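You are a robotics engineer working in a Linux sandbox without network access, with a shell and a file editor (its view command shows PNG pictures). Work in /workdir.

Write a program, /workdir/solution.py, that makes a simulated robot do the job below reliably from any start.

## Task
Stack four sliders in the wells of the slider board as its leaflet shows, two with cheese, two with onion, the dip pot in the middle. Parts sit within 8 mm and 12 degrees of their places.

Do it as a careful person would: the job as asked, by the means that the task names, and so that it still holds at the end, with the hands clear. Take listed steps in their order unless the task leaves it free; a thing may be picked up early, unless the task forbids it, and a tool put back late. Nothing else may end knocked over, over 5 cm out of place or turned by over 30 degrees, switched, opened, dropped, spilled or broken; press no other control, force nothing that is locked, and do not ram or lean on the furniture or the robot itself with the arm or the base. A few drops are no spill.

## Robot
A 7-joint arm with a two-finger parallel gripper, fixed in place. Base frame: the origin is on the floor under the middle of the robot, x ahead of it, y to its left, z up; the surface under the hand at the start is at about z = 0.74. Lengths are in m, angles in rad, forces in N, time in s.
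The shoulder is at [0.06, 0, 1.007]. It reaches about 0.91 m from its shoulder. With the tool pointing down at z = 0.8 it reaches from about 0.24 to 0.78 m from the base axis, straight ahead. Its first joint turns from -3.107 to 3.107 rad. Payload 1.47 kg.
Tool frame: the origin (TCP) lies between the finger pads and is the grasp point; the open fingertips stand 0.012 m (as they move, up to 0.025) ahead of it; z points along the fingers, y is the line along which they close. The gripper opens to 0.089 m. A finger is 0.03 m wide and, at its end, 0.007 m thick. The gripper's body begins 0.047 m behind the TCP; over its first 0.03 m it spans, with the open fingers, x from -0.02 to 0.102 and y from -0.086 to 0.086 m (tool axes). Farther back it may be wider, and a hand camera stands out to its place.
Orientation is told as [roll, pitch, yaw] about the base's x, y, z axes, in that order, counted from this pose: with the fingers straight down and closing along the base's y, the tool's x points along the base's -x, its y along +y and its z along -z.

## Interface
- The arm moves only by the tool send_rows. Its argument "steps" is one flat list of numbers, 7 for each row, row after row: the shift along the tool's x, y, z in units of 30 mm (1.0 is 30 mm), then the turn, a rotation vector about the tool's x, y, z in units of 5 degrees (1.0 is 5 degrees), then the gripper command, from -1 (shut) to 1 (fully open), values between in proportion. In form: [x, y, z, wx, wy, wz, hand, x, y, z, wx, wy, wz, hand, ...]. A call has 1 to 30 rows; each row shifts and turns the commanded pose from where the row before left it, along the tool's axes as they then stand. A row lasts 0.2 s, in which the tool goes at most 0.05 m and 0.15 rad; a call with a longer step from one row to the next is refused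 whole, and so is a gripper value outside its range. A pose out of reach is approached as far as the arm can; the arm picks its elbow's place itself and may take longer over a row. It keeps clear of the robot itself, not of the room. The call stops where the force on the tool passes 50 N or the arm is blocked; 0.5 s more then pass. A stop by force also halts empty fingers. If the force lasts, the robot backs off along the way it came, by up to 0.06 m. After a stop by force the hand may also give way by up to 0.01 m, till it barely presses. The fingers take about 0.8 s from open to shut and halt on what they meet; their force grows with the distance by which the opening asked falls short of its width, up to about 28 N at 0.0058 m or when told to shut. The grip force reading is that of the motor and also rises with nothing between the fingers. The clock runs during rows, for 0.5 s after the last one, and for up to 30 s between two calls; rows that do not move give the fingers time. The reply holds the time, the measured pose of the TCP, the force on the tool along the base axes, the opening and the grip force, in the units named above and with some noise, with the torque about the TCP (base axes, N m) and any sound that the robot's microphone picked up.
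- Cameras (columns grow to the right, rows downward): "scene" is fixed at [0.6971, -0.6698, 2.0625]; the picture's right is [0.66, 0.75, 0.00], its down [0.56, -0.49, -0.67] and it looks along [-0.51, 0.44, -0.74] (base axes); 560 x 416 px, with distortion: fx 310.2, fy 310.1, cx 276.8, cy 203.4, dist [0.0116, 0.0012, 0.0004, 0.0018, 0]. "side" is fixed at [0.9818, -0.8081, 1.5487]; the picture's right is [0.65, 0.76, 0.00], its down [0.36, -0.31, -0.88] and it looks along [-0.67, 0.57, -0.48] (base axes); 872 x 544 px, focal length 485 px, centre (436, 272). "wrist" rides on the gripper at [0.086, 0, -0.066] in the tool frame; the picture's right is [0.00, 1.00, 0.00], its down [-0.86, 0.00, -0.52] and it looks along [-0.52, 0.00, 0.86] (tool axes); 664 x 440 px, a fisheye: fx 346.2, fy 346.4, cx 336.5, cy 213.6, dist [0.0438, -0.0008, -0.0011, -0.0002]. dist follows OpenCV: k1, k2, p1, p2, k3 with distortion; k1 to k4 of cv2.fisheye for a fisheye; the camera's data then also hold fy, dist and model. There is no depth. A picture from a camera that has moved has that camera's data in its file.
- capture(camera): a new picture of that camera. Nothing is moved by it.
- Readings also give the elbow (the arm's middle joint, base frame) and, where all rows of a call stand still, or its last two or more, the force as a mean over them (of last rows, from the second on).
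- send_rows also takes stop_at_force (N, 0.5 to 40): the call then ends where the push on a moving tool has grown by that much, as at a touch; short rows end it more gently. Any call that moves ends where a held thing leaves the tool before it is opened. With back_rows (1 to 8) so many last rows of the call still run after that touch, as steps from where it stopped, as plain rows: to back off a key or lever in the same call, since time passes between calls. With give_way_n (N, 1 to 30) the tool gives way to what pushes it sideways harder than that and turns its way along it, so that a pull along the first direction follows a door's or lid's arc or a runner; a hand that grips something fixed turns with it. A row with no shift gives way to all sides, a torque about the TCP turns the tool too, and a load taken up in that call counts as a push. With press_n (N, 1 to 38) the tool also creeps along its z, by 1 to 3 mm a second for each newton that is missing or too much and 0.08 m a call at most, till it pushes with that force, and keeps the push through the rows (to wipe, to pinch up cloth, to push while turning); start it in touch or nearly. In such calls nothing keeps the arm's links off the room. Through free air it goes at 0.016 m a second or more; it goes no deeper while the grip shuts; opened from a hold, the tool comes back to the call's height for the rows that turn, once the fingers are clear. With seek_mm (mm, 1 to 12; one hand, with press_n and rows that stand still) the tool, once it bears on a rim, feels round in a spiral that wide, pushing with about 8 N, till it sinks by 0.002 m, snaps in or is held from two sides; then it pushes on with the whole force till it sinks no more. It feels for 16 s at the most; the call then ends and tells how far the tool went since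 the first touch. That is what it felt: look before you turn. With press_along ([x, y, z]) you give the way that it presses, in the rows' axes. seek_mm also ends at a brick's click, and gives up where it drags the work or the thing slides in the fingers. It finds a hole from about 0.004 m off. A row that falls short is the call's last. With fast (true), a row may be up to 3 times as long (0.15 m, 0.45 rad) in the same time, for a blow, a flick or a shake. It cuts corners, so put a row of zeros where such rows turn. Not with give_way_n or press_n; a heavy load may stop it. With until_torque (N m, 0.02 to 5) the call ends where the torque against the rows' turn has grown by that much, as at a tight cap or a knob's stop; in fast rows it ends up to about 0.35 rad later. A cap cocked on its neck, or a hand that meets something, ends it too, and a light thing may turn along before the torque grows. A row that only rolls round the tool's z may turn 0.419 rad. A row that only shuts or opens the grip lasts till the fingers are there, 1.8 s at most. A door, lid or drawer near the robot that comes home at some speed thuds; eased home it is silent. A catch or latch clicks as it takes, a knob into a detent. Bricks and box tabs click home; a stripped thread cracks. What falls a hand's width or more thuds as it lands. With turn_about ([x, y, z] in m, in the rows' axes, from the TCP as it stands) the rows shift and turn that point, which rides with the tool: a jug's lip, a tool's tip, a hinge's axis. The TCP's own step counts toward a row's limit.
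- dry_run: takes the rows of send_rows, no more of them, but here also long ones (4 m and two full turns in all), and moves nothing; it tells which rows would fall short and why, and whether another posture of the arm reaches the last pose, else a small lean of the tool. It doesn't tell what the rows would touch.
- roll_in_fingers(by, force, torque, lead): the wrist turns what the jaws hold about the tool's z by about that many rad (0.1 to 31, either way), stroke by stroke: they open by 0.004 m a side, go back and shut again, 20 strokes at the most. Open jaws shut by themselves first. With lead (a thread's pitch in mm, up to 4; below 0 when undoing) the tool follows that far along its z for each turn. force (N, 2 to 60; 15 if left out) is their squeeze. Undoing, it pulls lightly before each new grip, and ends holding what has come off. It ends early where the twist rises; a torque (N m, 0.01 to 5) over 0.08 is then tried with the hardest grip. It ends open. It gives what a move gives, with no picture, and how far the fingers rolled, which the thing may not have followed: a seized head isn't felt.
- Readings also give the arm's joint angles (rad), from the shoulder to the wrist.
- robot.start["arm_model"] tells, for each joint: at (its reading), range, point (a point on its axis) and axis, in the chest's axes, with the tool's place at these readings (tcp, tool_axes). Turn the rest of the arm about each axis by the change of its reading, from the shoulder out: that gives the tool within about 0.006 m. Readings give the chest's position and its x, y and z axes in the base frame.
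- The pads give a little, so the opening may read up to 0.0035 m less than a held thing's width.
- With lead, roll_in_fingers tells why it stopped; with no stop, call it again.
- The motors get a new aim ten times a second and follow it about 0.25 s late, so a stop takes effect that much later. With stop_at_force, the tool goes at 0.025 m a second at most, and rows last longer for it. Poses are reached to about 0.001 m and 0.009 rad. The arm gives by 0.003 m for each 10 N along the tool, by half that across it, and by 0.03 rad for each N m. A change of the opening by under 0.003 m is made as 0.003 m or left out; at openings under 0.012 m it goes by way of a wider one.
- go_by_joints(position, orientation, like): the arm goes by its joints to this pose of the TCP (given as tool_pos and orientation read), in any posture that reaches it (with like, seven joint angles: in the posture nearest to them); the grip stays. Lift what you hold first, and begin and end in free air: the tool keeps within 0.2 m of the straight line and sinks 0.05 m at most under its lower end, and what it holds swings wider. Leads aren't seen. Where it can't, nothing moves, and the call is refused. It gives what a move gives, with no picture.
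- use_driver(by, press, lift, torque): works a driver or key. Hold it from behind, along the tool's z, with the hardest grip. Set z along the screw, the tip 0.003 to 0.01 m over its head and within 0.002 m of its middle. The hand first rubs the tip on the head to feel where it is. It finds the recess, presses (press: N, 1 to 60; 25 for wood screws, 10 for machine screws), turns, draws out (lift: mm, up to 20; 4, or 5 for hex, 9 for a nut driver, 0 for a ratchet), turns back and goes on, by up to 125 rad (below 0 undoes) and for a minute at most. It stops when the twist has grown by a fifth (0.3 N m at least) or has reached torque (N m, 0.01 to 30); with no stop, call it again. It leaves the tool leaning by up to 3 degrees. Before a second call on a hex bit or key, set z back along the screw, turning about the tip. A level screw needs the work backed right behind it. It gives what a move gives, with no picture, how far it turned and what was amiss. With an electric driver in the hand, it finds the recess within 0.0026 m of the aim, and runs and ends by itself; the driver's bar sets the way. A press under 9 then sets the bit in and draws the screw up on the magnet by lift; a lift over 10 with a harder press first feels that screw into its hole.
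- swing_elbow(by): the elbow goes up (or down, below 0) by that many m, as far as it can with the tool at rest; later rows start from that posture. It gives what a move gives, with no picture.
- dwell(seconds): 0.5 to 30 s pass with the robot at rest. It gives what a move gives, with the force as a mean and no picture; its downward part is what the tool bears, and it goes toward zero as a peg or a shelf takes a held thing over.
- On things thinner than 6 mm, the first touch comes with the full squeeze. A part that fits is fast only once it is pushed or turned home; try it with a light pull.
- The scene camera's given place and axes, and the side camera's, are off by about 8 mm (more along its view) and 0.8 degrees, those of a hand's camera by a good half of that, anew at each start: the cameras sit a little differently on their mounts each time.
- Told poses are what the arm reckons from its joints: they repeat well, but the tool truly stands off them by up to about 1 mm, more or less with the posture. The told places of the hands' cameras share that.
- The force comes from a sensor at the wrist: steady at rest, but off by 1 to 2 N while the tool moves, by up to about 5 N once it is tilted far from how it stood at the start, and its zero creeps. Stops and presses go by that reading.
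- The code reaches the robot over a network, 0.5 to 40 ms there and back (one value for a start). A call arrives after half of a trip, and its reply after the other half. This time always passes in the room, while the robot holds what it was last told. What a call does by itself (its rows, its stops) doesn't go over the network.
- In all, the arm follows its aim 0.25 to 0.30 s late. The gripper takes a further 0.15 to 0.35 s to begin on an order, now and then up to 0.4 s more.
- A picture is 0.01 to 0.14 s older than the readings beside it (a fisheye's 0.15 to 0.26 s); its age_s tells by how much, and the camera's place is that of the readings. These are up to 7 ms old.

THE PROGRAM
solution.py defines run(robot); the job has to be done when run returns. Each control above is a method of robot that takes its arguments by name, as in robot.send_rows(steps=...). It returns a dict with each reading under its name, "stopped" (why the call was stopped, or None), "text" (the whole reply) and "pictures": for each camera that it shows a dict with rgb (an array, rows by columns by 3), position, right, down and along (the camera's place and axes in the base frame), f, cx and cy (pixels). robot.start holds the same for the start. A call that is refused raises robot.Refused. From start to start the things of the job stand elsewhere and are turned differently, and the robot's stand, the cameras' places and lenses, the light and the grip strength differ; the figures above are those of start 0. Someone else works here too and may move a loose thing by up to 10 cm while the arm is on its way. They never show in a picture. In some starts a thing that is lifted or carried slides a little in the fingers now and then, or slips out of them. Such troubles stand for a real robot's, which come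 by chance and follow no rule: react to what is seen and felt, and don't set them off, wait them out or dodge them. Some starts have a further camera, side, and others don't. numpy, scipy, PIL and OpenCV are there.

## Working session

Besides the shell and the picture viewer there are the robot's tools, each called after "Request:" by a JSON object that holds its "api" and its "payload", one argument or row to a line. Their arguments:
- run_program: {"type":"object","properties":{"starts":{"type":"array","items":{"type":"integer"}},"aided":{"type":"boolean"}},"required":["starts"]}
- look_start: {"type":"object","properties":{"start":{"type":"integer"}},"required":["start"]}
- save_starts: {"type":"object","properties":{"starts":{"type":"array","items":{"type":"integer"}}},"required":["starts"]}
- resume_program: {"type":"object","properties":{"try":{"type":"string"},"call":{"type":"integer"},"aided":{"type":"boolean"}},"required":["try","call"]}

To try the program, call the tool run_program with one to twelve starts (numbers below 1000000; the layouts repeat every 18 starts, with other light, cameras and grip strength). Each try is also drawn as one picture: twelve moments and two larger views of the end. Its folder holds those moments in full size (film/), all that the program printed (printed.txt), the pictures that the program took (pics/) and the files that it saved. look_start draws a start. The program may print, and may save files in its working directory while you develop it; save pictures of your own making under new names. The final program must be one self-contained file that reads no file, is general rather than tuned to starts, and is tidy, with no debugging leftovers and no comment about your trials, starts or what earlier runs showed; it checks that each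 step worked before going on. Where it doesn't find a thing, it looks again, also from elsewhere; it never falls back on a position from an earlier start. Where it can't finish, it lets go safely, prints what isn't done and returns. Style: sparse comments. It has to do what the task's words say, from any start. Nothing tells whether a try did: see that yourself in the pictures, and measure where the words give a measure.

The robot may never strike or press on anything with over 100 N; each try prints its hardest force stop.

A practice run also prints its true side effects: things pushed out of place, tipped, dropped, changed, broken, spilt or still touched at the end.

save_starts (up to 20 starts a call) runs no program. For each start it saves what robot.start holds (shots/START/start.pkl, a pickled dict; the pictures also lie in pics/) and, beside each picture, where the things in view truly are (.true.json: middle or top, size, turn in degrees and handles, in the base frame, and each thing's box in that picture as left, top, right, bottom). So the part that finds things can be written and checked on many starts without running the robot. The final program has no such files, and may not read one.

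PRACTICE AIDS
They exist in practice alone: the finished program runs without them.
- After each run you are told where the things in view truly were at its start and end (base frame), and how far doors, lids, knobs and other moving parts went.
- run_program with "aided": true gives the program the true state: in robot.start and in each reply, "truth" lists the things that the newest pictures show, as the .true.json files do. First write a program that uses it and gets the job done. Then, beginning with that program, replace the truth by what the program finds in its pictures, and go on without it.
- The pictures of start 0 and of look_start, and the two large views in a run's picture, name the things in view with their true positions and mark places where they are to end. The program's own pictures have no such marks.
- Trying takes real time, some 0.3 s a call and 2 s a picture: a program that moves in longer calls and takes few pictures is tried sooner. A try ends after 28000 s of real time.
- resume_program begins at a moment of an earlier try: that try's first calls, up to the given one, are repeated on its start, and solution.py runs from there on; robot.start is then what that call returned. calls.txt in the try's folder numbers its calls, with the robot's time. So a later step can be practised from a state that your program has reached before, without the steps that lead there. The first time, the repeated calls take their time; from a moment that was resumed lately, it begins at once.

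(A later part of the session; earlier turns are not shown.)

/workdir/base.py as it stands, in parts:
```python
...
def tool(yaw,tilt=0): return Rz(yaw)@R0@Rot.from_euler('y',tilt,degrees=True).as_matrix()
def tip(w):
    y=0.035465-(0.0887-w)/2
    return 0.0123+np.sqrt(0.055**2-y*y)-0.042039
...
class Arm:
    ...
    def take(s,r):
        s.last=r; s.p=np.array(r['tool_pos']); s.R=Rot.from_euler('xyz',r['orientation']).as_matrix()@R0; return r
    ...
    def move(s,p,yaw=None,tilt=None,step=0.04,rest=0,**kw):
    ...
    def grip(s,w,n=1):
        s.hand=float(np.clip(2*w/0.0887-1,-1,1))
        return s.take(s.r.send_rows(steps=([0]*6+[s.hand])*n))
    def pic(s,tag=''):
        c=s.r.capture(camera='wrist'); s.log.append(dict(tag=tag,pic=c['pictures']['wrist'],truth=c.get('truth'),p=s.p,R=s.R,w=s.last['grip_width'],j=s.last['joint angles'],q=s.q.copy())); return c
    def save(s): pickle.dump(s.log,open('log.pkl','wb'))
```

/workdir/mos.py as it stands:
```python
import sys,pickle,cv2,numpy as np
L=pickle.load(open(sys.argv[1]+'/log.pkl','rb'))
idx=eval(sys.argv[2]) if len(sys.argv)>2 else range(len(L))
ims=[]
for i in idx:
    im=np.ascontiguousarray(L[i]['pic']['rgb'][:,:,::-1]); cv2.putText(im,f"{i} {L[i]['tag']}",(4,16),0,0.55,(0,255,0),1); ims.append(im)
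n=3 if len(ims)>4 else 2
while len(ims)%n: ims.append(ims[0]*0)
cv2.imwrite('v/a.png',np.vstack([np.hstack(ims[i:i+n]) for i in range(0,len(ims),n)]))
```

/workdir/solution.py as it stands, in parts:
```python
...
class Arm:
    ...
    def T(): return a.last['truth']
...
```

```bash
cd /workdir; cat > /tmp/t.py <<'E'
import sys,re,numpy as np
for d in sys.argv[1:]:
    print('==',d); L=open(d+'/trace.txt').read().split('\n'); ref=None; G={}
    for i,l in enumerate(L):
        m=re.search(r'inhand \[(.*?)\]',l)
        if m:
            v=np.array(m.group(1).split(),float)
            if l.startswith('grip'): ref=v; G.setdefault(' '.join(l.split()[3:5]),[]).append(float(re.search(r'gf ([\d.]+)',l).group(1)))
            elif not l.startswith(('open','set')) and (np.linalg.norm(v-ref)>2.2 or 'left' in l or ' tilt 0 ' not in l): print(l[:150],'ref',ref)
        elif 'MOVED' in l: print(l[:170])
        elif 'RESULT' in l and float(re.search(r'err ([\d.]+)',l).group(1))>2.5: print(l)
    print(G)
E
python3 /tmp/t.py runs/007_*; head -24 runs/007_start11/trace.txt | cut -c1-140
```

```text
== runs/007_start11
lift t 25.1 bun base inhand [ 1.4  0.5 20. ] tilt 1 gf 4.1 w 0.0552 F [0.1, 0.1, -0.2]  ref [ 1.4 -0.4 19.9]
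carry t 28.7 bun base inhand [ 1.1  0.3 19.9] tilt 1 gf 3.9 w 0.0552 F [-0.1, 0.2, -0.2]  ref [ 1.4 -0.4 19.9]
hover t 29.8 bun base inhand [ 0.8 -0.1 19.8] tilt 1 gf 3.7 w 0.0552 F [0.0, 0.1, -0.1]  ref [ 1.4 -0.4 19.9]
near t 30.9 bun base inhand [ 1.6 -0.2 19.7] tilt 1 gf 3.4 w 0.0552 F [0.2, 0.2, 0.0]  ref [ 1.4 -0.4 19.9]
lift t 155.6 onion slice inhand [ 0.3  0.7 19.2] tilt 1 gf 3.8 w 0.0481 F [0.6, -0.2, -0.1]  ref [ 0.5  0.5 19.4]
carry t 158.2 onion slice inhand [ 0.3 -0.  20.1] tilt 1 gf 4.1 w 0.0481 F [0.1, 0.1, -0.1]  ref [ 0.5  0.5 19.4]
hover t 159.3 onion slice inhand [ 0.3 -0.4 20.2] tilt 1 gf 3.7 w 0.0481 F [0.2, 0.1, 0.1]  ref [ 0.5  0.5 19.4]
near t 160.0 onion slice inhand [ 0.4  0.3 19.8] tilt 1 gf 3.9 w 0.0481 F [0.2, 0.2, 0.1]  ref [ 0.5  0.5 19.4]
lift t 171.6 cheese square inhand [ 0.7 -0.1 20.4] tilt 1 gf 3.5 w 0.0437 F [0.3, 0.0, -0.2]  ref [ 0.4  0.3 20.1]
carry t 174.4 cheese square inhand [ 1.5  0.2 20.5] tilt 1 gf 3.9 w 0.0437 F [0.2, 0.0, -0.1]  ref [ 0.4  0.3 20.1]
hover t 175.4 cheese square inhand [ 1.   0.6 20.5] tilt 1 gf 4.1 w 0.0437 F [0.2, -0.1, -0.1]  ref [ 0.4  0.3 20.1]
near t 176.2 cheese square inhand [ 0.4  0.  20.5] tilt 1 gf 3.8 w 0.0437 F [0.2, 0.1, -0.1]  ref [ 0.4  0.3 20.1]
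lift t 187.3 cheese square inhand [-0.2  0.3 21. ] tilt 1 gf 3.4 w 0.0437 F [0.0, 0.1, 0.0]  ref [ 0.1  0.1 20.7]
carry t 190.8 cheese square inhand [ 0.6 -0.  20.6] tilt 1 gf 2.8 w 0.0437 F [0.2, 0.0, 0.1]  ref [ 0.1  0.1 20.7]
hover t 191.8 cheese square inhand [-0.2  0.4 20.6] tilt 1 gf 3.1 w 0.0437 F [0.2, 0.1, 0.0]  ref [ 0.1  0.1 20.7]
near t 192.6 cheese square inhand [-0.1 -0.4 20.9] tilt 1 gf 2.9 w 0.0437 F [0.2, 0.1, 0.1]  ref [ 0.1  0.1 20.7]
{'dip pot': [6.8], 'bun base': [3.4, 4.5, 2.0, 2.7], 'grilled patty': [4.2, 4.1, 4.7, 4.2], 'onion slice': [3.7], 'cheese square': [3.6, 2.4], 'bun top': [3.5, 2.9, 3.0]}
== runs/007_start13
lift t 8.6 dip pot inhand [ 1.1  0.  26.4] tilt 0 gf 6.3 w 0.0348 F [-0.1, 0.3, -0.2]  ref [ 1.1 -0.8 21.8]
carry t 10.9 dip pot inhand [ 1.  -0.3 25.8] tilt 1 gf 6.6 w 0.0348 F [-0.1, -0.4, -0.1]  ref [ 1.1 -0.8 21.8]
hover t 11.9 dip pot inhand [ 1.2 -0.7 25.8] tilt 1 gf 6.6 w 0.0348 F [-0.2, -0.3, 0.0]  ref [ 1.1 -0.8 21.8]
near t 12.9 dip pot inhand [ 1.5 -0.1 25.2] tilt 1 gf 5.7 w 0.0348 F [0.0, 0.3, 0.2]  ref [ 1.1 -0.8 21.8]
carry t 60.6 bun base inhand [  5.6 -48.9  73.4] tilt 0 gf 0.1 w 0.0533 F [0.1, -0.5, 0.1] stopped in row 3: the held thing left the tool; the command ref [ 1.3 -0.3 20.1]
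RESULT bun base (-1, -1) tilt 0 err 223.4 [0.744, 0.76] 0
lift t 69.4 bun base inhand [ 1.1 -0.2 20.5] tilt 1 gf 3.4 w 0.0548 F [0.4, -0.2, -0.4]  ref [ 1.2  0.  20.2]
carry t 72.0 bun base inhand [ 1.8 -0.3 20.4] tilt 1 gf 3.5 w 0.0548 F [0.1, -0.2, -0.1]  ref [ 1.2  0.  20.2]
hover t 73.0 bun base inhand [ 1.8 -0.3 20.4] tilt 1 gf 3.2 w 0.0548 F [0.2, -0.3, 0.0]  ref [ 1.2  0.  20.2]
near t 73.9 bun base inhand [ 1.8 -0.  20.5] tilt 1 gf 3.2 w 0.0548 F [0.3, -0.2, 0.4]  ref [ 1.2  0.  20.2]
lift t 86.7 bun base inhand [-27.7  -2.1  72.5] tilt 0 gf 0.0 w 0.0533 F [0.2, -0.4, 0.0] stopped in row 3: the held thing left the tool; the commande ref [-8.  -0.4 23.9]
RESULT bun base (-1, 1) tilt 22 err 166.5 [0.744, 0.76] 0
lift t 176.1 onion slice inhand [-1.8  0.2 18.2] tilt 1 gf 4.8 w 0.0477 F [-0.5, 0.0, 0.0]  ref [-1.2 -0.1 17.7]
carry t 178.6 onion slice inhand [-1.9  0.  17.6] tilt 1 gf 4.9 w 0.0477 F [0.0, -0.4, 0.5]  ref [-1.2 -0.1 17.7]
hover t 179.7 onion slice inhand [-1.8 -0.1 17.6] tilt 1 gf 5.5 w 0.0477 F [0.0, -0.3, 0.4]  ref [-1.2 -0.1 17.7]
near t 180.5 onion slice inhand [-1.4 -0.4 17.9] tilt 1 gf 5.5 w 0.0477 F [-0.2, -0.2, 0.4]  ref [-1.2 -0.1 17.7]
{'dip pot': [6.3], 'bun base': [4.6, 4.4, 1.5, 3.3, 8.3, 2.3], 'grilled patty': [4.6, 4.4, 6.0, 5.4], 'onion slice': [5.2], 'cheese square': [8.5, 8.5], 'bun top': [2.8, 4.9, 2.5]}
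== runs/007_start14
lift t 152.5 onion slice inhand [-1.7  0.2 19.4] tilt 1 gf 4.1 w 0.0475 F [0.2, -0.4, -0.5]  ref [-2.3 -0.5 19.2]
carry t 155.0 onion slice inhand [-2.3  0.2 19. ] tilt 1 gf 3.7 w 0.0475 F [0.2, -0.5, 0.2]  ref [-2.3 -0.5 19.2]
hover t 156.1 onion slice inhand [-2.4 -0.  19.2] tilt 1 gf 4.2 w 0.0475 F [0.2, -0.7, 0.1]  ref [-2.3 -0.5 19.2]
near t 156.8 onion slice inhand [-2.5 -0.2 19.6] tilt 1 gf 4.2 w 0.0475 F [0.1, -0.7, 0.3]  ref [-2.3 -0.5 19.2]
{'dip pot': [10.2], 'bun base': [3.6, 5.8, 4.3, 4.6], 'grilled patty': [5.1, 3.8, 3.9, 3.9], 'onion slice': [3.7], 'cheese square': [2.2, 8.6], 'bun top': [3.5, 5.3, 3.3]}
== runs/007_start15
carry t 27.6 bun base inhand [-3.4  0.2 25.6] tilt 2 gf 2.4 w 0.054 F [0.1, -0.4, -0.5]  ref [-3.1  0.2 23.4]
hover t 28.6 bun base inhand [-3.7 -0.7 25.4] tilt 2 gf 2.0 w 0.054 F [0.2, 0.3, -0.2]  ref [-3.1  0.2 23.4]
near t 29.5 bun base inhand [-3.5 -0.6 26. ] tilt 2 gf 1.9 w 0.054 F [0.0, 0.1, 0.0]  ref [-3.1  0.2 23.4]
lift t 41.4 bun base inhand [-5.6 -0.2 22.1] tilt 1 gf 4.3 w 0.0548 F [0.4, -0.2, 0.1]  ref [-6.5  0.3 22.3]
carry t 43.9 bun base inhand [-6.   0.5 21.9] tilt 1 gf 4.0 w 0.0548 F [-0.1, 0.4, 0.0]  ref [-6.5  0.3 22.3]
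hover t 45.0 bun base inhand [-6.  -0.6 21.9] tilt 1 gf 4.0 w 0.0548 F [-0.3, 0.2, -0.1]  ref [-6.5  0.3 22.3]
near t 45.9 bun base inhand [-6.1 -0.4 22. ] tilt 1 gf 4.5 w 0.0548 F [0.6, 0.4, 0.4]  ref [-6.5  0.3 22.3]
lift t 56.9 bun base inhand [-1.4  0.4 20.2] tilt 1 gf 2.6 w 0.0548 F [0.1, 0.0, 0.0]  ref [-1.3 -0.1 20. ]
carry t 59.5 bun base inhand [-1.6 -0.3 19.7] tilt 1 gf 4.6 w 0.0544 F [-0.1, 0.0, 0.3]  ref [-1.3 -0.1 20. ]
hover t 60.5 bun base inhand [-1.7  0.1 19.7] tilt 1 gf 4.8 w 0.0544 F [0.0, 0.0, 0.2]  ref [-1.3 -0.1 20. ]
near t 61.5 bun base inhand [-0.9 -0.6 20.1] tilt 1 gf 4.2 w 0.0544 F [0.0, -0.4, -0.6]  ref [-1.3 -0.1 20. ]
carry t 156.5 onion slice inhand [-3.   0.4 24.7] tilt 3 gf 4.4 w 0.0475 F [0.4, -0.3, -0.5]  ref [-2.8 -0.3 21. ]
hover t 157.5 onion slice inhand [-3.   0.1 24.9] tilt 3 gf 3.9 w 0.0475 F [0.2, -0.5, -0.2]  ref [-2.8 -0.3 21. ]
near t 158.3 onion slice inhand [-3.  -0.6 24.7] tilt 3 gf 4.2 w 0.0475 F [0.2, 0.1, 0.5]  ref [-2.8 -0.3 21. ]
lift t 169.9 cheese square inhand [-0.8 -0.7 20.8] tilt 1 gf 2.8 w 0.0437 F [0.6, -0.5, -0.2]  ref [-0.6 -0.8 20.3]
carry t 172.6 cheese square inhand [-1.5 -0.3 20.9] tilt 1 gf 3.3 w 0.0437 F [0.2, -0.3, 0.1]  ref [-0.6 -0.8 20.3]
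hover t 173.6 cheese square inhand [-0.7 -0.1 21.2] tilt 1 gf 3.1 w 0.0437 F [0.0, -0.4, 0.1]  ref [-0.6 -0.8 20.3]
near t 174.4 cheese square inhand [-0.4 -0.2 20.5] tilt 1 gf 3.6 w 0.0437 F [0.5, -0.8, 0.2]  ref [-0.6 -0.8 20.3]
{'dip pot': [7.8], 'bun base': [4.3, 3.3, 3.2, 3.3], 'grilled patty': [5.2, 3.0, 9.0, 4.4], 'onion slice': [4.1], 'cheese square': [3.3, 3.0], 'bun top': [4.4, 4.4, 2.1]}
== runs/007_start16
lift t 24.5 bun base inhand [-0.8  0.5 20.4] tilt 1 gf 3.7 w 0.0552 F [-0.2, 0.0, -0.3]  ref [-0.9  0.7 20.2]
carry t 28.1 bun base inhand [-1.1  0.4 19.6] tilt 1 gf 4.4 w 0.0552 F [-0.2, 0.0, -0.2]  ref [-0.9  0.7 20.2]
hover t 29.1 bun base inhand [-0.9  0.6 19.7] tilt 1 gf 3.9 w 0.0552 F [-0.1, -0.1, -0.1]  ref [-0.9  0.7 20.2]
near t 30.1 bun base inhand [-1.6  1.  19.9] tilt 1 gf 4.5 w 0.0552 F [0.0, 0.2, 0.0]  ref [-0.9  0.7 20.2]
lift t 42.2 bun base inhand [-0.   0.5 19.9] tilt 1 gf 5.2 w 0.0552 F [0.0, -0.1, -0.3]  ref [-0.3  0.4 20.4]
carry t 44.8 bun base inhand [-0.1  0.5 20.3] tilt 1 gf 4.8 w 0.0552 F [-0.2, -0.1, -0.4]  ref [-0.3  0.4 20.4]
hover t 45.8 bun base inhand [-0.   0.6 19.6] tilt 1 gf 4.9 w 0.0552 F [-0.1, -0.1, -0.2]  ref [-0.3  0.4 20.4]
near t 46.8 bun base inhand [-0.4  1.1 20.1] tilt 1 gf 4.8 w 0.0552 F [0.1, 0.1, -0.1]  ref [-0.3  0.4 20.4]
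  MOVED down 55.3 bun base [0.264, 0.532, 0.752] [0.227, 0.574, 0.752] -82.0 -88.0 0 tool [0.2631 0.5341 0.7762]
lift t 57.9 bun base inhand [  7.6 -56.4  73.1] tilt 0 gf 0.0 w 0.0528 F [0.2, -0.2, -0.3]  ref [  6.1 -47.8  11.1]
carry t 60.7 bun base inhand [  34.7 -292.4   73.4] tilt 0 gf 0.0 w 0.0528 F [0.1, -0.1, -0.1]  ref [  6.1 -47.8  11.1]
hover t 61.7 bun base inhand [  34.8 -292.1   73.4] tilt 0 gf 0.1 w 0.0528 F [0.1, -0.1, -0.1]  ref [  6.1 -47.8  11.1]
near t 65.3 bun base inhand [  69.5 -583.    92.1] tilt 0 gf 0.0 w 0.0528 F [0.3, 0.1, 0.0]  ref [  6.1 -47.8  11.1]
RESULT bun base (-1, -1) tilt 0 err 293.4 [0.744, 0.76] 0
lift t 78.5 bun base inhand [ 0.1  0.3 19.9] tilt 1 gf 5.1 w 0.0552 F [0.3, -0.3, -0.5]  ref [ 0.3  0.1 20.6]
carry t 81.7 bun base inhand [ 0.3  0.7 19.9] tilt 1 gf 4.7 w 0.0552 F [0.1, -0.2, -0.3]  ref [ 0.3  0.1 20.6]
hover t 82.8 bun base inhand [ 0.4  0.8 20.7] tilt 1 gf 4.8 w 0.0552 F [0.2, -0.3, -0.3]  ref [ 0.3  0.1 20.6]
near t 83.7 bun base inhand [ 0.3  0.7 19.8] tilt 1 gf 4.2 w 0.0552 F [0.3, -0.2, -0.3]  ref [ 0.3  0.1 20.6]
lift t 159.7 grilled patty inhand [-0.7  0.6 19.3] tilt 0 gf 3.3 w 0.0539 F [-0.1, -0.4, 0.1] stopped in row 1: the held thing left the tool; the comm ref [ 0.3  1.3 17.2]
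RESULT grilled patty (-1, 1) tilt 0 err 228.1 [0.744, 0.758] 0
lift t 184.8 onion slice inhand [ 0.5  0.3 18.3] tilt 1 gf 4.7 w 0.048 F [-0.1, -0.2, -0.2]  ref [ 0.   0.7 18.3]
carry t 187.4 onion slice inhand [ 0.2  0.3 18.2] tilt 1 gf 4.4 w 0.048 F [-0.3, -0.1, -0.1]  ref [ 0.   0.7 18.3]
hover t 188.4 onion slice inhand [ 1.   0.8 18.4] tilt 1 gf 4.5 w 0.048 F [-0.3, -0.2, -0.2]  ref [ 0.   0.7 18.3]
near t 189.2 onion slice inhand [-0.2  0.8 18.9] tilt 1 gf 4.0 w 0.048 F [0.0, -0.2, 0.0]  ref [ 0.   0.7 18.3]
lift t 218.1 cheese square inhand [-0.1  1.1 20. ] tilt 1 gf 2.8 w 0.0436 F [-0.3, -0.1, 0.0]  ref [ 0.5  0.7 19.5]
carry t 221.3 cheese square inhand [ 0.9  0.4 20.3] tilt 1 gf 3.4 w 0.0436 F [-0.1, -0.2, -0.2]  ref [ 0.5  0.7 19.5]
hover t 222.3 cheese square inhand [ 0.8  0.2 19.5] tilt 1 gf 3.1 w 0.0436 F [0.0, -0.1, -0.1]  ref [ 0.5  0.7 19.5]
near t 223.1 cheese square inhand [ 0.4  0.6 19.8] tilt 1 gf 3.2 w 0.0436 F [0.1, 0.0, -0.1]  ref [ 0.5  0.7 19.5]
{'dip pot': [5.9], 'bun base': [4.0, 4.9, 0.6, 4.1, 2.6], 'grilled patty': [3.5, 3.8, 4.8, 0.2, 2.6], 'onion slice': [4.1], 'cheese square': [2.7, 3.8], 'bun top': [3.5, 4.7, 3.9]}
== runs/007_start17
lift t 40.5 bun base inhand [ 0.9  0.8 19.9] tilt 1 gf 5.6 w 0.0548 F [-0.2, -0.1, -0.7]  ref [ 1.1  0.1 20.4]
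carry t 42.7 bun base inhand [ 1.1  0.1 19.4] tilt 1 gf 5.8 w 0.0548 F [-0.1, 0.2, 0.0]  ref [ 1.1  0.1 20.4]
hover t 43.8 bun base inhand [ 0.7 -0.3 19.4] tilt 1 gf 6.1 w 0.0548 F [-0.2, 0.1, 0.1]  ref [ 1.1  0.1 20.4]
near t 44.8 bun base inhand [ 0.8  0.7 20. ] tilt 1 gf 5.8 w 0.0548 F [-0.1, 0.0, 0.4]  ref [ 1.1  0.1 20.4]
lift t 73.0 bun base inhand [-31.2   2.2  70.6] tilt 0 gf 0.0 w 0.0531 F [0.0, 0.1, 0.2] stopped in row 3: the held thing left the tool; the commanded ref [-7.2 -0.3 22.2]
RESULT bun base (-1, 1) tilt 22 err 190.8 [0.744, 0.76] 0
lift t 146.1 grilled patty inhand [-1.5  0.1 74.4] tilt 0 gf 0.1 w 0.0433 F [0.1, 0.2, -0.2] stopped in row 3: the held thing left the tool; the comma ref [-1.2  0.1 17.7]
RESULT grilled patty (-1, 1) tilt 0 err 383.6 [0.74, 0.754] 0
{'dip pot': [8.4], 'bun base': [4.0, 6.0, 3.4, 10.5, 3.3], 'grilled patty': [4.8, 5.2, 4.2, 4.7, 3.9], 'onion slice': [5.4], 'cheese square': [3.6, 3.0], 'bun top': [3.6, 1.7, 3.3]}
grip t 7.0 dip pot inhand [ 0.5 -0.1 21.4] tilt 0 gf 6.8 w 0.0349 F [-0.1, -0.1, 0.0] 
lift t 8.2 dip pot inhand [ 0.7 -0.2 21.8] tilt 0 gf 7.2 w 0.0349 F [0.2, 0.0, -0.8] 
carry t 11.2 dip pot inhand [ 0.4 -0.3 21.2] tilt 0 gf 6.2 w 0.0349 F [0.4, 0.3, -0.4] 
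hover t 12.2 dip pot inhand [ 0.6 -0.3 22. ] tilt 0 gf 6.5 w 0.0349 F [-0.2, 0.0, -0.5] 
near t 13.2 dip pot inhand [ 0.3  0.4 21.3] tilt 0 gf 6.9 w 0.0349 F [0.0, 0.2, -0.4] 
set t 15.4 dip pot inhand [ 0.5 -0.2 21.5] tilt 0 gf 6.6 w 0.0349 F [-0.2, -0.2, 0.5] stopped in row 7: the force on the tool changed by as 
open t 17.6 dip pot inhand [ 0.5 -0.2 21.5] tilt 0 gf 0.0 w 0.0483 F [0.1, -0.2, 0.3] 
RESULT dip pot (0, 0) tilt 0 err 0.0 [0.752, 0.782] 0
grip t 24.0 bun base inhand [ 1.4 -0.4 19.9] tilt 1 gf 3.4 w 0.0552 F [-0.1, 0.1, 0.1] 
lift t 25.1 bun base inhand [ 1.4  0.5 20. ] tilt 1 gf 4.1 w 0.0552 F [0.1, 0.1, -0.2] 
carry t 28.7 bun base inhand [ 1.1  0.3 19.9] tilt 1 gf 3.9 w 0.0552 F [-0.1, 0.2, -0.2] 
hover t 29.8 bun base inhand [ 0.8 -0.1 19.8] tilt 1 gf 3.7 w 0.0552 F [0.0, 0.1, -0.1] 
near t 30.9 bun base inhand [ 1.6 -0.2 19.7] tilt 1 gf 3.4 w 0.0552 F [0.2, 0.2, 0.0] 
set t 33.1 bun base inhand [ 1.4 -0.1 19.2] tilt 0 gf 3.5 w 0.0552 F [-0.2, 0.0, 0.8] stopped in row 7: the force on the tool changed by as 
open t 35.3 bun base inhand [ 1.4 -0.1 19.2] tilt 0 gf 0.0 w 0.0689 F [-0.1, 0.2, 0.3] 
RESULT bun base (1, -1) tilt 0 err 1.0 [0.752, 0.768] 0
grip t 41.6 bun base inhand [ 0.6  0.  20.8] tilt 0 gf 4.5 w 0.0548 F [0.0, 0.0, 0.7] 
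lift t 42.8 bun base inhand [ 1.6 -0.3 20.5] tilt 0 gf 4.5 w 0.0548 F [-0.1, 0.2, -0.1] 
carry t 46.0 bun base inhand [ 1.   0.4 20.6] tilt 0 gf 5.0 w 0.0548 F [-0.1, 0.1, 0.0] 
hover t 47.0 bun base inhand [ 1.1  0.4 20.3] tilt 0 gf 4.6 w 0.0548 F [-0.1, 0.0, -0.1] 
near t 48.0 bun base inhand [ 1.2 -0.1 20.8] tilt 0 gf 5.0 w 0.0548 F [0.0, 0.0, 0.2] 
set t 50.1 bun base inhand [ 0.5 -0.  20.7] tilt 0 gf 4.9 w 0.0548 F [0.0, 0.1, 0.4] stopped in row 7: the force on the tool changed by as m
open t 52.3 bun base inhand [ 0.5 -0.  20.7] tilt 0 gf 0.0 w 0.0685 F [0.1, 0.0, 0.1] 
RESULT bun base (1, 1) tilt 0 err 1.0 [0.752, 0.768] 0
```

```bash
cd /workdir; grep -h -A2 -E "^grip.*gf (8|9|10|1|0)\.[0-9] " runs/007_*/trace.txt | cut -c1-110
```

```text
grip t 58.0 bun base inhand [ 1.3 -0.3 20.1] tilt 0 gf 1.5 w 0.054 F [-0.1, 0.1, 0.3] 
lift t 59.7 bun base inhand [ 0.6 -0.6 20. ] tilt 0 gf 0.1 w 0.0533 F [0.3, -0.1, -0.2] 
carry t 60.6 bun base inhand [  5.6 -48.9  73.4] tilt 0 gf 0.1 w 0.0533 F [0.1, -0.5, 0.1] stopped in row 3: t
--
grip t 85.5 bun base inhand [-8.  -0.4 23.9] tilt 0 gf 8.3 w 0.054 F [0.1, -0.4, 0.6] 
lift t 86.7 bun base inhand [-27.7  -2.1  72.5] tilt 0 gf 0.0 w 0.0533 F [0.2, -0.4, 0.0] stopped in row 3: th
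open t 88.8 bun base inhand [-27.7  -2.1  72.5] tilt 0 gf 0.0 w 0.0681 F [0.2, -0.1, -0.1] 
--
grip t 191.1 cheese square inhand [-1.5 -0.  20.2] tilt 0 gf 8.5 w 0.0433 F [-0.2, -0.5, 0.6] 
lift t 192.2 cheese square inhand [-1.7 -0.  20.8] tilt 0 gf 4.8 w 0.0437 F [0.1, -0.4, 0.3] 
carry t 195.2 cheese square inhand [-1.4 -0.3 20.3] tilt 0 gf 4.3 w 0.0437 F [-0.2, -0.6, 0.0] 
--
grip t 206.6 cheese square inhand [-0.9  0.1 19.9] tilt 0 gf 8.5 w 0.0433 F [-0.3, -0.7, 0.7] 
lift t 207.7 cheese square inhand [-0.3 -0.2 20.2] tilt 0 gf 4.2 w 0.0437 F [0.0, -0.5, 0.4] 
carry t 211.0 cheese square inhand [-0.9  0.1 20.3] tilt 0 gf 5.2 w 0.0437 F [-0.2, -0.8, 0.1] 
--
grip t 6.9 dip pot inhand [ 0.1 -0.2 21.9] tilt 0 gf 10.2 w 0.0356 F [0.2, -0.3, 0.4] 
lift t 8.0 dip pot inhand [ 0.1  0.2 21.6] tilt 0 gf 10.9 w 0.0356 F [0.6, 0.0, -0.2] 
carry t 10.9 dip pot inhand [ 0.1  0.4 21.7] tilt 0 gf 10.7 w 0.0356 F [0.2, -0.3, -0.3] 
--
grip t 184.4 cheese square inhand [-2.6  0.4 22.2] tilt 0 gf 8.6 w 0.0432 F [-0.1, -0.4, 0.5] stopped in row 1
lift t 185.5 cheese square inhand [-2.5 -0.3 22.1] tilt 0 gf 3.8 w 0.0436 F [0.2, -0.3, 0.1] 
carry t 188.8 cheese square inhand [-2.1 -0.5 21.6] tilt 0 gf 4.1 w 0.0436 F [0.2, -0.3, 0.1] 
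--
grip t 120.6 grilled patty inhand [-0.6 -0.3 18.6] tilt 0 gf 9.0 w 0.0536 F [0.0, -0.6, 0.2] 
lift t 121.8 grilled patty inhand [-0.7 -0.1 18.2] tilt 0 gf 3.9 w 0.0548 F [0.1, 0.0, -0.2] 
carry t 123.5 grilled patty inhand [-0.5  0.1 18.3] tilt 0 gf 4.8 w 0.0548 F [0.2, -0.3, 0.0] 
--
grip t 56.7 bun base inhand [  6.1 -47.8  11.1] tilt 33 gf 0.6 w 0.0539 F [0.3, -0.8, 4.0] 
lift t 57.9 bun base inhand [  7.6 -56.4  73.1] tilt 0 gf 0.0 w 0.0528 F [0.2, -0.2, -0.3] 
carry t 60.7 bun base inhand [  34.7 -292.4   73.4] tilt 0 gf 0.0 w 0.0528 F [0.1, -0.1, -0.1] 
--
grip t 159.1 grilled patty inhand [ 0.3  1.3 17.2] tilt 0 gf 0.2 w 0.0557 F [0.2, -0.1, -0.1] 
lift t 159.7 grilled patty inhand [-0.7  0.6 19.3] tilt 0 gf 3.3 w 0.0539 F [-0.1, -0.4, 0.1] stopped in row 1
open t 161.9 grilled patty inhand [-0.3  0.8 32.3] tilt 0 gf 0.1 w 0.0675 F [0.4, -0.2, 0.0] 
--
grip t 6.9 dip pot inhand [ 0.5  0.5 20.9] tilt 0 gf 8.4 w 0.0353 F [0.0, 0.0, 0.0] 
lift t 8.1 dip pot inhand [ 0.4  0.3 20.2] tilt 0 gf 7.9 w 0.0353 F [-0.1, 0.0, -0.7] 
carry t 10.3 dip pot inhand [ 0.4 -0.1 20.9] tilt 0 gf 8.3 w 0.0353 F [0.1, 0.2, -0.8] 
--
grip t 71.1 bun base inhand [-7.2 -0.3 22.2] tilt 0 gf 10.5 w 0.054 F [0.0, -0.1, 0.4] 
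lift t 73.0 bun base inhand [-31.2   2.2  70.6] tilt 0 gf 0.0 w 0.0531 F [0.0, 0.1, 0.2] stopped in row 3: the
open t 75.2 bun base inhand [-30.8   2.3  70.3] tilt 0 gf 0.2 w 0.068 F [-0.2, 0.0, 0.0] 
--
grip t 238.7 bun top inhand [-0.  -0.  12.7] tilt 0 gf 1.7 w 0.0548 F [-0.1, 0.2, -0.2] stopped in row 1: the 
lift t 240.4 bun top inhand [-0.3 -0.  12.2] tilt 0 gf 4.5 w 0.0544 F [-0.1, -0.1, -0.2] 
carry t 243.6 bun top inhand [-0.   0.7 12.1] tilt 0 gf 4.6 w 0.0544 F [-0.1, 0.2, -0.1] 
```

```bash
cd /workdir; sed -n 40,72p runs/007_start13/calls.txt | tr '\n' ';'; echo; sed -n '/t 58.0/,/t 97/p' runs/007_start13/trace.txt | cut -c1-110 | head -22
cat base.py > solution.py; cat >> solution.py <<'E'
def run(robot):
    a=Arm(robot); a.q[3]=-138; a.q[4]=round(np.degrees(np.arccos(-a.R[2,2]))); a.cR=tool(*a.q[3:]); a.hand=2*0.053/0.0887-1
    def say(tag):
        t=min(a.last['truth'],key=lambda t:np.linalg.norm(t['centre']-a.p))
        print(tag,a.last['time'],'w',a.last['grip_width'],'gf',a.last['gripper_force'],'Fz',a.last['contact_force'][2],np.round(a.R.T@(t['centre']-a.p)*1000,1),t['size'],t['tilt'],t['yaw'])
    say('start'); a.pic('start')
    for i in range(3): a.take(robot.dwell(seconds=0.5)); say('dwell')
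    a.pic('rest')
    a.grip(0.066); a.take(robot.dwell(seconds=0.5)); say('open'); a.pic('open')
    a.grip(0.053); say('grip')
    for i in range(2): a.take(robot.dwell(seconds=0.5)); say('dwell')
    a.pic('again'); a.save()
E
```

```text
40 54.0 s send_rows;41 55.3 s send_rows;42 58.0 s send_rows;43 59.7 s send_rows;44 60.6 s send_rows;45 61.6 s send_rows;46 62.6 s dwell;47 63.7 s send_rows;48 63.7 s capture;49 64.9 s send_rows;50 66.2 s send_rows;51 68.3 s send_rows;52 69.4 s send_rows;53 72.0 s send_rows;54 72.0 s capture;55 73.0 s dwell;56 73.9 s send_rows;57 76.1 s send_rows;58 77.2 s send_rows;59 78.2 s dwell;60 79.5 s send_rows;61 79.6 s capture;62 82.5 s send_rows;63 84.4 s send_rows;64 85.5 s send_rows;65 86.7 s send_rows;66 87.8 s send_rows;67 88.8 s dwell;68 90.0 s send_rows;69 90.0 s capture;70 90.9 s send_rows;71 92.1 s send_rows;72 93.2 s send_rows;
grip t 58.0 bun base inhand [ 1.3 -0.3 20.1] tilt 0 gf 1.5 w 0.054 F [-0.1, 0.1, 0.3] 
lift t 59.7 bun base inhand [ 0.6 -0.6 20. ] tilt 0 gf 0.1 w 0.0533 F [0.3, -0.1, -0.2] 
carry t 60.6 bun base inhand [  5.6 -48.9  73.4] tilt 0 gf 0.1 w 0.0533 F [0.1, -0.5, 0.1] stopped in row 3: t
open t 62.6 bun base inhand [  5.1 -49.   73.6] tilt 0 gf 0.1 w 0.0684 F [0.2, -0.2, 0.3] 
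RESULT bun base (-1, -1) tilt 0 err 223.4 [0.744, 0.76] 0
grip t 68.3 bun base inhand [ 1.2  0.  20.2] tilt 1 gf 3.3 w 0.0548 F [0.5, -0.1, 0.2] 
lift t 69.4 bun base inhand [ 1.1 -0.2 20.5] tilt 1 gf 3.4 w 0.0548 F [0.4, -0.2, -0.4] 
carry t 72.0 bun base inhand [ 1.8 -0.3 20.4] tilt 1 gf 3.5 w 0.0548 F [0.1, -0.2, -0.1] 
hover t 73.0 bun base inhand [ 1.8 -0.3 20.4] tilt 1 gf 3.2 w 0.0548 F [0.2, -0.3, 0.0] 
near t 73.9 bun base inhand [ 1.8 -0.  20.5] tilt 1 gf 3.2 w 0.0548 F [0.3, -0.2, 0.4] 
set t 76.1 bun base inhand [ 1.  -0.3 19.1] tilt 0 gf 3.2 w 0.0544 F [0.2, 0.1, 0.2] stopped in row 7: the for
open t 78.2 bun base inhand [ 0.9 -0.2 19.1] tilt 0 gf 0.0 w 0.0684 F [0.1, 0.1, 0.2] 
RESULT bun base (-1, -1) tilt 0 err 0.6 [0.752, 0.768] 0
grip t 85.5 bun base inhand [-8.  -0.4 23.9] tilt 0 gf 8.3 w 0.054 F [0.1, -0.4, 0.6] 
lift t 86.7 bun base inhand [-27.7  -2.1  72.5] tilt 0 gf 0.0 w 0.0533 F [0.2, -0.4, 0.0] stopped in row 3: th
open t 88.8 bun base inhand [-27.7  -2.1  72.5] tilt 0 gf 0.0 w 0.0681 F [0.2, -0.1, -0.1] 
RESULT bun base (-1, 1) tilt 22 err 166.5 [0.744, 0.76] 0
grip t 93.2 bun base inhand [-6.6 -0.6 23.4] tilt 0 gf 2.3 w 0.0544 F [0.0, -0.6, 0.4] 
lift t 94.3 bun base inhand [-6.3 -0.7 23.6] tilt 0 gf 2.7 w 0.0544 F [0.3, -0.1, -0.1] 
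carry t 96.5 bun base inhand [-7.1 -0.5 23.9] tilt 0 gf 2.4 w 0.0544 F [0.3, -0.3, 0.3] 
hover t 97.5 bun base inhand [-6.6 -0.8 24.1] tilt 0 gf 2.0 w 0.0544 F [0.3, -0.3, 0.3] 
```

Request:
{"api": "resume_program", "payload": {
  "try": "runs/007_start13",
  "call": 64,
  "aided": true
}}

```text
start 13: the program ran to its end; ended at 94 s after 12 calls; force stops 0; side effects: sl heel3 is still touched; picture: runs/008_start13/film.png
truly, at the start (base frame, m): slider board middle [0.354, 0.45, 0.748], turned -48.0 degrees; dip pot middle [0.272, 0.295, 0.755], turned 145.0 degrees; bun base middle [0.102, 0.437, 0.752], turned 137.0 degrees; grilled patty middle [0.31, 0.18, 0.751], turned 135.0 degrees; cheese square middle [0.37, 0.121, 0.751], turned -45.0 degrees; bun top middle [0.088, 0.544, 0.756], turned 28.0 degrees; bun base middle [0.159, 0.497, 0.752], turned -153.0 degrees; grilled patty middle [0.369, 0.239, 0.751], turned 170.0 degrees; cheese square middle [0.428, 0.18, 0.751], turned -39.0 degrees; bun top middle [0.168, 0.343, 0.752], turned 133.0 degrees; bun base middle [0.216, 0.557, 0.752], turned -83.0 degrees; grilled patty middle [0.427, 0.298, 0.751], turned -155.0 degrees; onion slice middle [0.487, 0.239, 0.752], turned -33.0 degrees; bun top middle [0.155, 0.615, 0.756], turned -123.0 degrees; bun base middle [0.273, 0.618, 0.752], turned -13.0 degrees; grilled patty middle [0.486, 0.357, 0.751], turned -120.0 degrees
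truly, at the end (base frame, m): slider board middle [0.354, 0.45, 0.748], turned -48.0 degrees; dip pot middle [0.355, 0.45, 0.767], turned 147.0 degrees; bun base middle [0.427, 0.446, 0.76], turned 137.0 degrees; grilled patty middle [0.31, 0.18, 0.751], turned 135.0 degrees; cheese square middle [0.37, 0.121, 0.751], turned -45.0 degrees; bun top middle [0.088, 0.544, 0.756], turned 28.0 degrees; bun base middle [0.358, 0.523, 0.76], turned -153.0 degrees; grilled patty middle [0.369, 0.239, 0.751], turned 170.0 degrees; cheese square middle [0.428, 0.18, 0.751], turned -39.0 degrees; bun top middle [0.168, 0.343, 0.752], turned 133.0 degrees; bun base middle [0.35, 0.376, 0.76], turned -81.0 degrees; grilled patty middle [0.427, 0.298, 0.751], turned -155.0 degrees; onion slice middle [0.487, 0.239, 0.752], turned -33.0 degrees; bun top middle [0.155, 0.615, 0.756], turned -123.0 degrees; bun base middle [0.272, 0.619, 0.752], turned -14.0 degrees; grilled patty middle [0.486, 0.357, 0.751], turned -120.0 degrees
start 85.5 w 0.054 gf 8.2 Fz 0.6 [-8.2 -0.3 24.1] [0.056, 0.056, 0.016] 0 -14.0
dwell 86.6 w 0.0559 gf 1.5 Fz 0.0 [-8.2 -0.4 24.1] [0.056, 0.056, 0.016] 0 -14.0
dwell 87.6 w 0.0544 gf 1.8 Fz -0.1 [-8.3 -0.3 24.1] [0.056, 0.056, 0.016] 0 -14.0
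dwell 88.6 w 0.0544 gf 2.0 Fz 0.0 [-8.3 -0.3 24.2] [0.056, 0.056, 0.016] 0 -14.0
open 91.0 w 0.0659 gf 0.1 Fz 0.1 [-8.3 -0.3 24.1] [0.056, 0.056, 0.016] 0 -14.0
grip 92.3 w 0.0544 gf 1.5 Fz 0.1 [-8.3 -0.3 24.2] [0.056, 0.056, 0.016] 0 -14.0
dwell 93.4 w 0.0544 gf 2.0 Fz 0.2 [-8.3 -0.3 24.2] [0.056, 0.056, 0.016] 0 -14.0
dwell 94.4 w 0.0544 gf 1.8 Fz 0.1 [-8.3 -0.3 24.2] [0.056, 0.056, 0.016] 0 -14.0
```

```bash
cd /workdir; cat base.py > solution.py; cat >> solution.py <<'E'
def run(robot):
    a=Arm(robot); T=robot.start['truth']; out=open('trace.txt','w')
    def rd(): return '%.1f/%.1f%s'%(a.last['grip_width']*1000,a.last['gripper_force'],'!' if a.last['stopped'] else '')
    def dw(n):
        s=[]
        for i in range(n): a.take(robot.dwell(seconds=0.5)); s.append(rd())
        return ' '.join(s)
    for name,w,dz in (('bun base',0.053,0.006),('grilled patty',0.0525,0.003),('cheese square',0.042,0.0)):
        t=min([t for t in T if t['name']==name],key=lambda t:np.hypot(*t['centre'][:2]))
        D=t['size'][0]; P=np.array(t['centre'][:2]+[0])
        yaw=-135 if name!='cheese square' else t['yaw']-90
        a.hand=2*(D+0.012)/0.0887-1
        a.move([*a.p[:2],0.85]); a.move(P+[0,0,0.85],yaw,0,rest=2); a.pic(name)
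        a.move(P+[0,0,t['foot_top_z'][0]+dz+tip(D)],step=0.02)
        for mode in ('direct','two','ramp'):
            for rep in range(4):
                a.grip(D+0.012); dw(1); s=''
                if mode=='two': a.grip(D+0.001); s=rd()+' '+dw(1)+' |'
                if mode=='ramp':
                    hs=[2*x/0.0887-1 for x in np.linspace(D+0.012,w,5)[1:]]; a.hand=hs[-1]
                    a.take(robot.send_rows(steps=[v for h in hs for v in [0,0,0,0,0,0,h]]))
                else: a.grip(w)
                print(name,mode,s,rd(),dw(2),file=out)
        a.grip(D+0.012); dw(1); a.grip(0); print(name,'shut',rd(),dw(3),file=out)
        a.grip(D+0.012); dw(1); a.grip(w); print(name,'after',rd(),dw(2),file=out)
        a.grip(D+0.012); dw(1); a.move(P+[0,0,0.85],rest=2); a.pic(name+' after')
    a.save(); out.close()
E
```

```text
(no output)
```

Request:
{"api": "run_program", "payload": {
  "starts": [13],
  "aided": true
}}

```text
start 13: the program ran to its end; ended at 294 s after 261 calls; force stops 0; side effects: none; picture: runs/009_start13/film.png
truly, at the start (base frame, m): slider board middle [0.354, 0.45, 0.748], turned -48.0 degrees; dip pot middle [0.272, 0.295, 0.755], turned 145.0 degrees; bun base middle [0.102, 0.437, 0.752], turned 137.0 degrees; grilled patty middle [0.31, 0.18, 0.751], turned 135.0 degrees; cheese square middle [0.37, 0.121, 0.751], turned -45.0 degrees; bun top middle [0.088, 0.544, 0.756], turned 28.0 degrees; bun base middle [0.159, 0.497, 0.752], turned -153.0 degrees; grilled patty middle [0.369, 0.239, 0.751], turned 170.0 degrees; cheese square middle [0.428, 0.18, 0.751], turned -39.0 degrees; bun top middle [0.168, 0.343, 0.752], turned 133.0 degrees; bun base middle [0.216, 0.557, 0.752], turned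 -83.0 degrees; grilled patty middle [0.427, 0.298, 0.751], turned -155.0 degrees; onion slice middle [0.487, 0.239, 0.752], turned -33.0 degrees; bun top middle [0.155, 0.615, 0.756], turned -123.0 degrees; bun base middle [0.273, 0.618, 0.752], turned -13.0 degrees; grilled patty middle [0.486, 0.357, 0.751], turned -120.0 degrees
truly, at the end (base frame, m): slider board middle [0.354, 0.45, 0.748], turned -48.0 degrees; dip pot middle [0.272, 0.295, 0.755], turned 145.0 degrees; bun base middle [0.086, 0.471, 0.752], turned 145.0 degrees; grilled patty middle [0.31, 0.181, 0.751], turned 135.0 degrees; cheese square middle [0.37, 0.121, 0.751], turned -45.0 degrees; bun top middle [0.088, 0.544, 0.756], turned 28.0 degrees; bun base middle [0.159, 0.497, 0.752], turned -153.0 degrees; grilled patty middle [0.369, 0.239, 0.751], turned 170.0 degrees; cheese square middle [0.428, 0.18, 0.751], turned -39.0 degrees; bun top middle [0.168, 0.343, 0.752], turned 133.0 degrees; bun base middle [0.216, 0.558, 0.752], turned -83.0 degrees; grilled patty middle [0.427, 0.298, 0.751], turned -155.0 degrees; onion slice middle [0.487, 0.239, 0.752], turned -33.0 degrees; bun top middle [0.155, 0.615, 0.756], turned -123.0 degrees; bun base middle [0.273, 0.618, 0.752], turned -13.0 degrees; grilled patty middle [0.486, 0.357, 0.751], turned -120.0 degrees
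OFF [0.1001 0.4396 0.7758] [ 1.02000000e-01  4.37000000e-01  7.71832472e-01 -1.35000000e+02
  0.00000000e+00] time: 7.9
tool_pos: [0.1001, 0.4396, 0.7758]
orientation: [-0.01, 0.004, -2.354]
contact_force: [-2.1, -0.1, 7.1]
ft_torque: [0.15, 0.23, 0.06]
grip_width: 0.0696
gripper_force: 2.1
joint angles: [1.401, 0.25, 0.073, 2.361, -0.024, 0.524, 0.707]
elbow: [0.0769, 0.122, 1.2779]
joints allow a turn about the tool's z of: [2.793, -4.538]
chest position: [-0.0001, -0.0001, 1.0072]
chest axes: [[1.0, 0.0, 0.0001], [0.0, 1.0, 0.0001], [-0.0001, -0.0001, 1.0]]
```

```bash
cd /workdir; D=$(ls -d runs/* | tail -1); cat $D/trace.txt; python3 mos.py $D "[0,2,4,1,3,5]"
```

```text
bun base direct  55.5/4.1 55.5/3.9 55.5/4.0
bun base direct  53.6/0.5 53.6/0.4 53.6/0.0
bun base direct  53.6/0.0 53.6/0.1 53.6/0.1
bun base direct  53.6/0.1 53.6/0.1 53.6/0.1
bun base two 57.7/0.1 57.7/0.0 | 53.6/0.1 53.6/0.0 53.6/0.0
bun base two 57.7/0.0 57.7/0.0 | 53.6/0.1 53.6/0.2 53.6/0.1
bun base two 57.7/0.1 57.7/0.0 | 53.6/0.0 53.6/0.0 53.6/0.1
bun base two 57.7/0.1 57.7/0.1 | 53.6/0.0 53.6/0.1 53.6/0.1
bun base ramp  53.3/0.0 53.3/0.1 53.3/0.3
bun base ramp  53.6/0.3 53.6/0.1 53.6/1.4
bun base ramp  53.3/0.3 53.3/0.1 53.3/0.3
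bun base ramp  53.6/0.1 53.6/0.0 53.6/0.0
bun base shut 0.0/16.2 0.0/15.9 0.0/15.9 0.0/16.3
bun base after 52.9/0.0 52.9/0.0 52.9/0.1
grilled patty direct  54.4/6.2 54.4/5.2 54.4/6.0
grilled patty direct  54.4/6.0 54.4/5.3 54.4/5.6
grilled patty direct  54.4/6.1 54.4/6.6 54.4/5.6
grilled patty direct  54.4/5.5 54.4/5.9 54.4/5.7
grilled patty two 57.0/0.1 57.0/0.1 | 54.4/5.8 54.4/5.8 54.4/5.9
grilled patty two 57.0/0.1 57.0/0.0 | 54.4/5.6 54.4/5.7 54.4/5.7
grilled patty two 57.0/0.1 57.0/0.0 | 54.4/4.8 54.4/5.7 54.4/5.1
grilled patty two 57.0/0.1 57.0/0.1 | 54.4/5.6 54.4/5.8 54.4/5.5
grilled patty ramp  54.8/5.0 54.8/5.0 54.8/5.2
grilled patty ramp  54.4/5.3 54.4/5.9 54.4/5.0
grilled patty ramp  54.4/5.5 54.4/5.2 54.4/5.7
grilled patty ramp  54.8/4.9 54.8/4.9 54.8/5.4
grilled patty shut 52.9/21.7 52.9/21.9 52.9/21.6 52.9/21.8
grilled patty after 54.4/5.2 54.4/5.0 54.4/5.7
cheese square direct  43.7/2.8 43.7/3.7 43.7/2.3
cheese square direct  43.3/5.4 43.7/4.7 43.7/4.4
cheese square direct  43.3/5.1 43.7/4.4 43.7/5.0
cheese square direct  43.7/4.0 43.7/4.1 43.7/4.2
cheese square two 45.1/0.1 45.1/0.0 | 43.3/8.3 43.7/4.8 43.7/4.3
cheese square two 45.1/0.1 45.1/0.0 | 43.3/5.2 43.3/5.6 43.3/5.2
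cheese square two 45.1/0.1 45.1/0.1 | 43.7/3.2 43.7/2.9 43.7/3.4
cheese square two 45.1/0.1 45.1/0.1 | 43.3/7.9 43.7/4.8 43.7/4.6
cheese square ramp  43.7/3.4 43.7/3.8 43.7/3.0
cheese square ramp  43.7/4.5 43.7/3.5 43.7/3.7
cheese square ramp  43.3/5.3 43.3/4.9 43.3/4.9
cheese square ramp  43.3/5.0 43.3/5.1 43.3/4.6
cheese square shut 42.5/21.2 42.5/21.4 42.5/21.8 42.5/21.5
cheese square after 43.7/4.8 43.7/4.9 43.7/5.1
```

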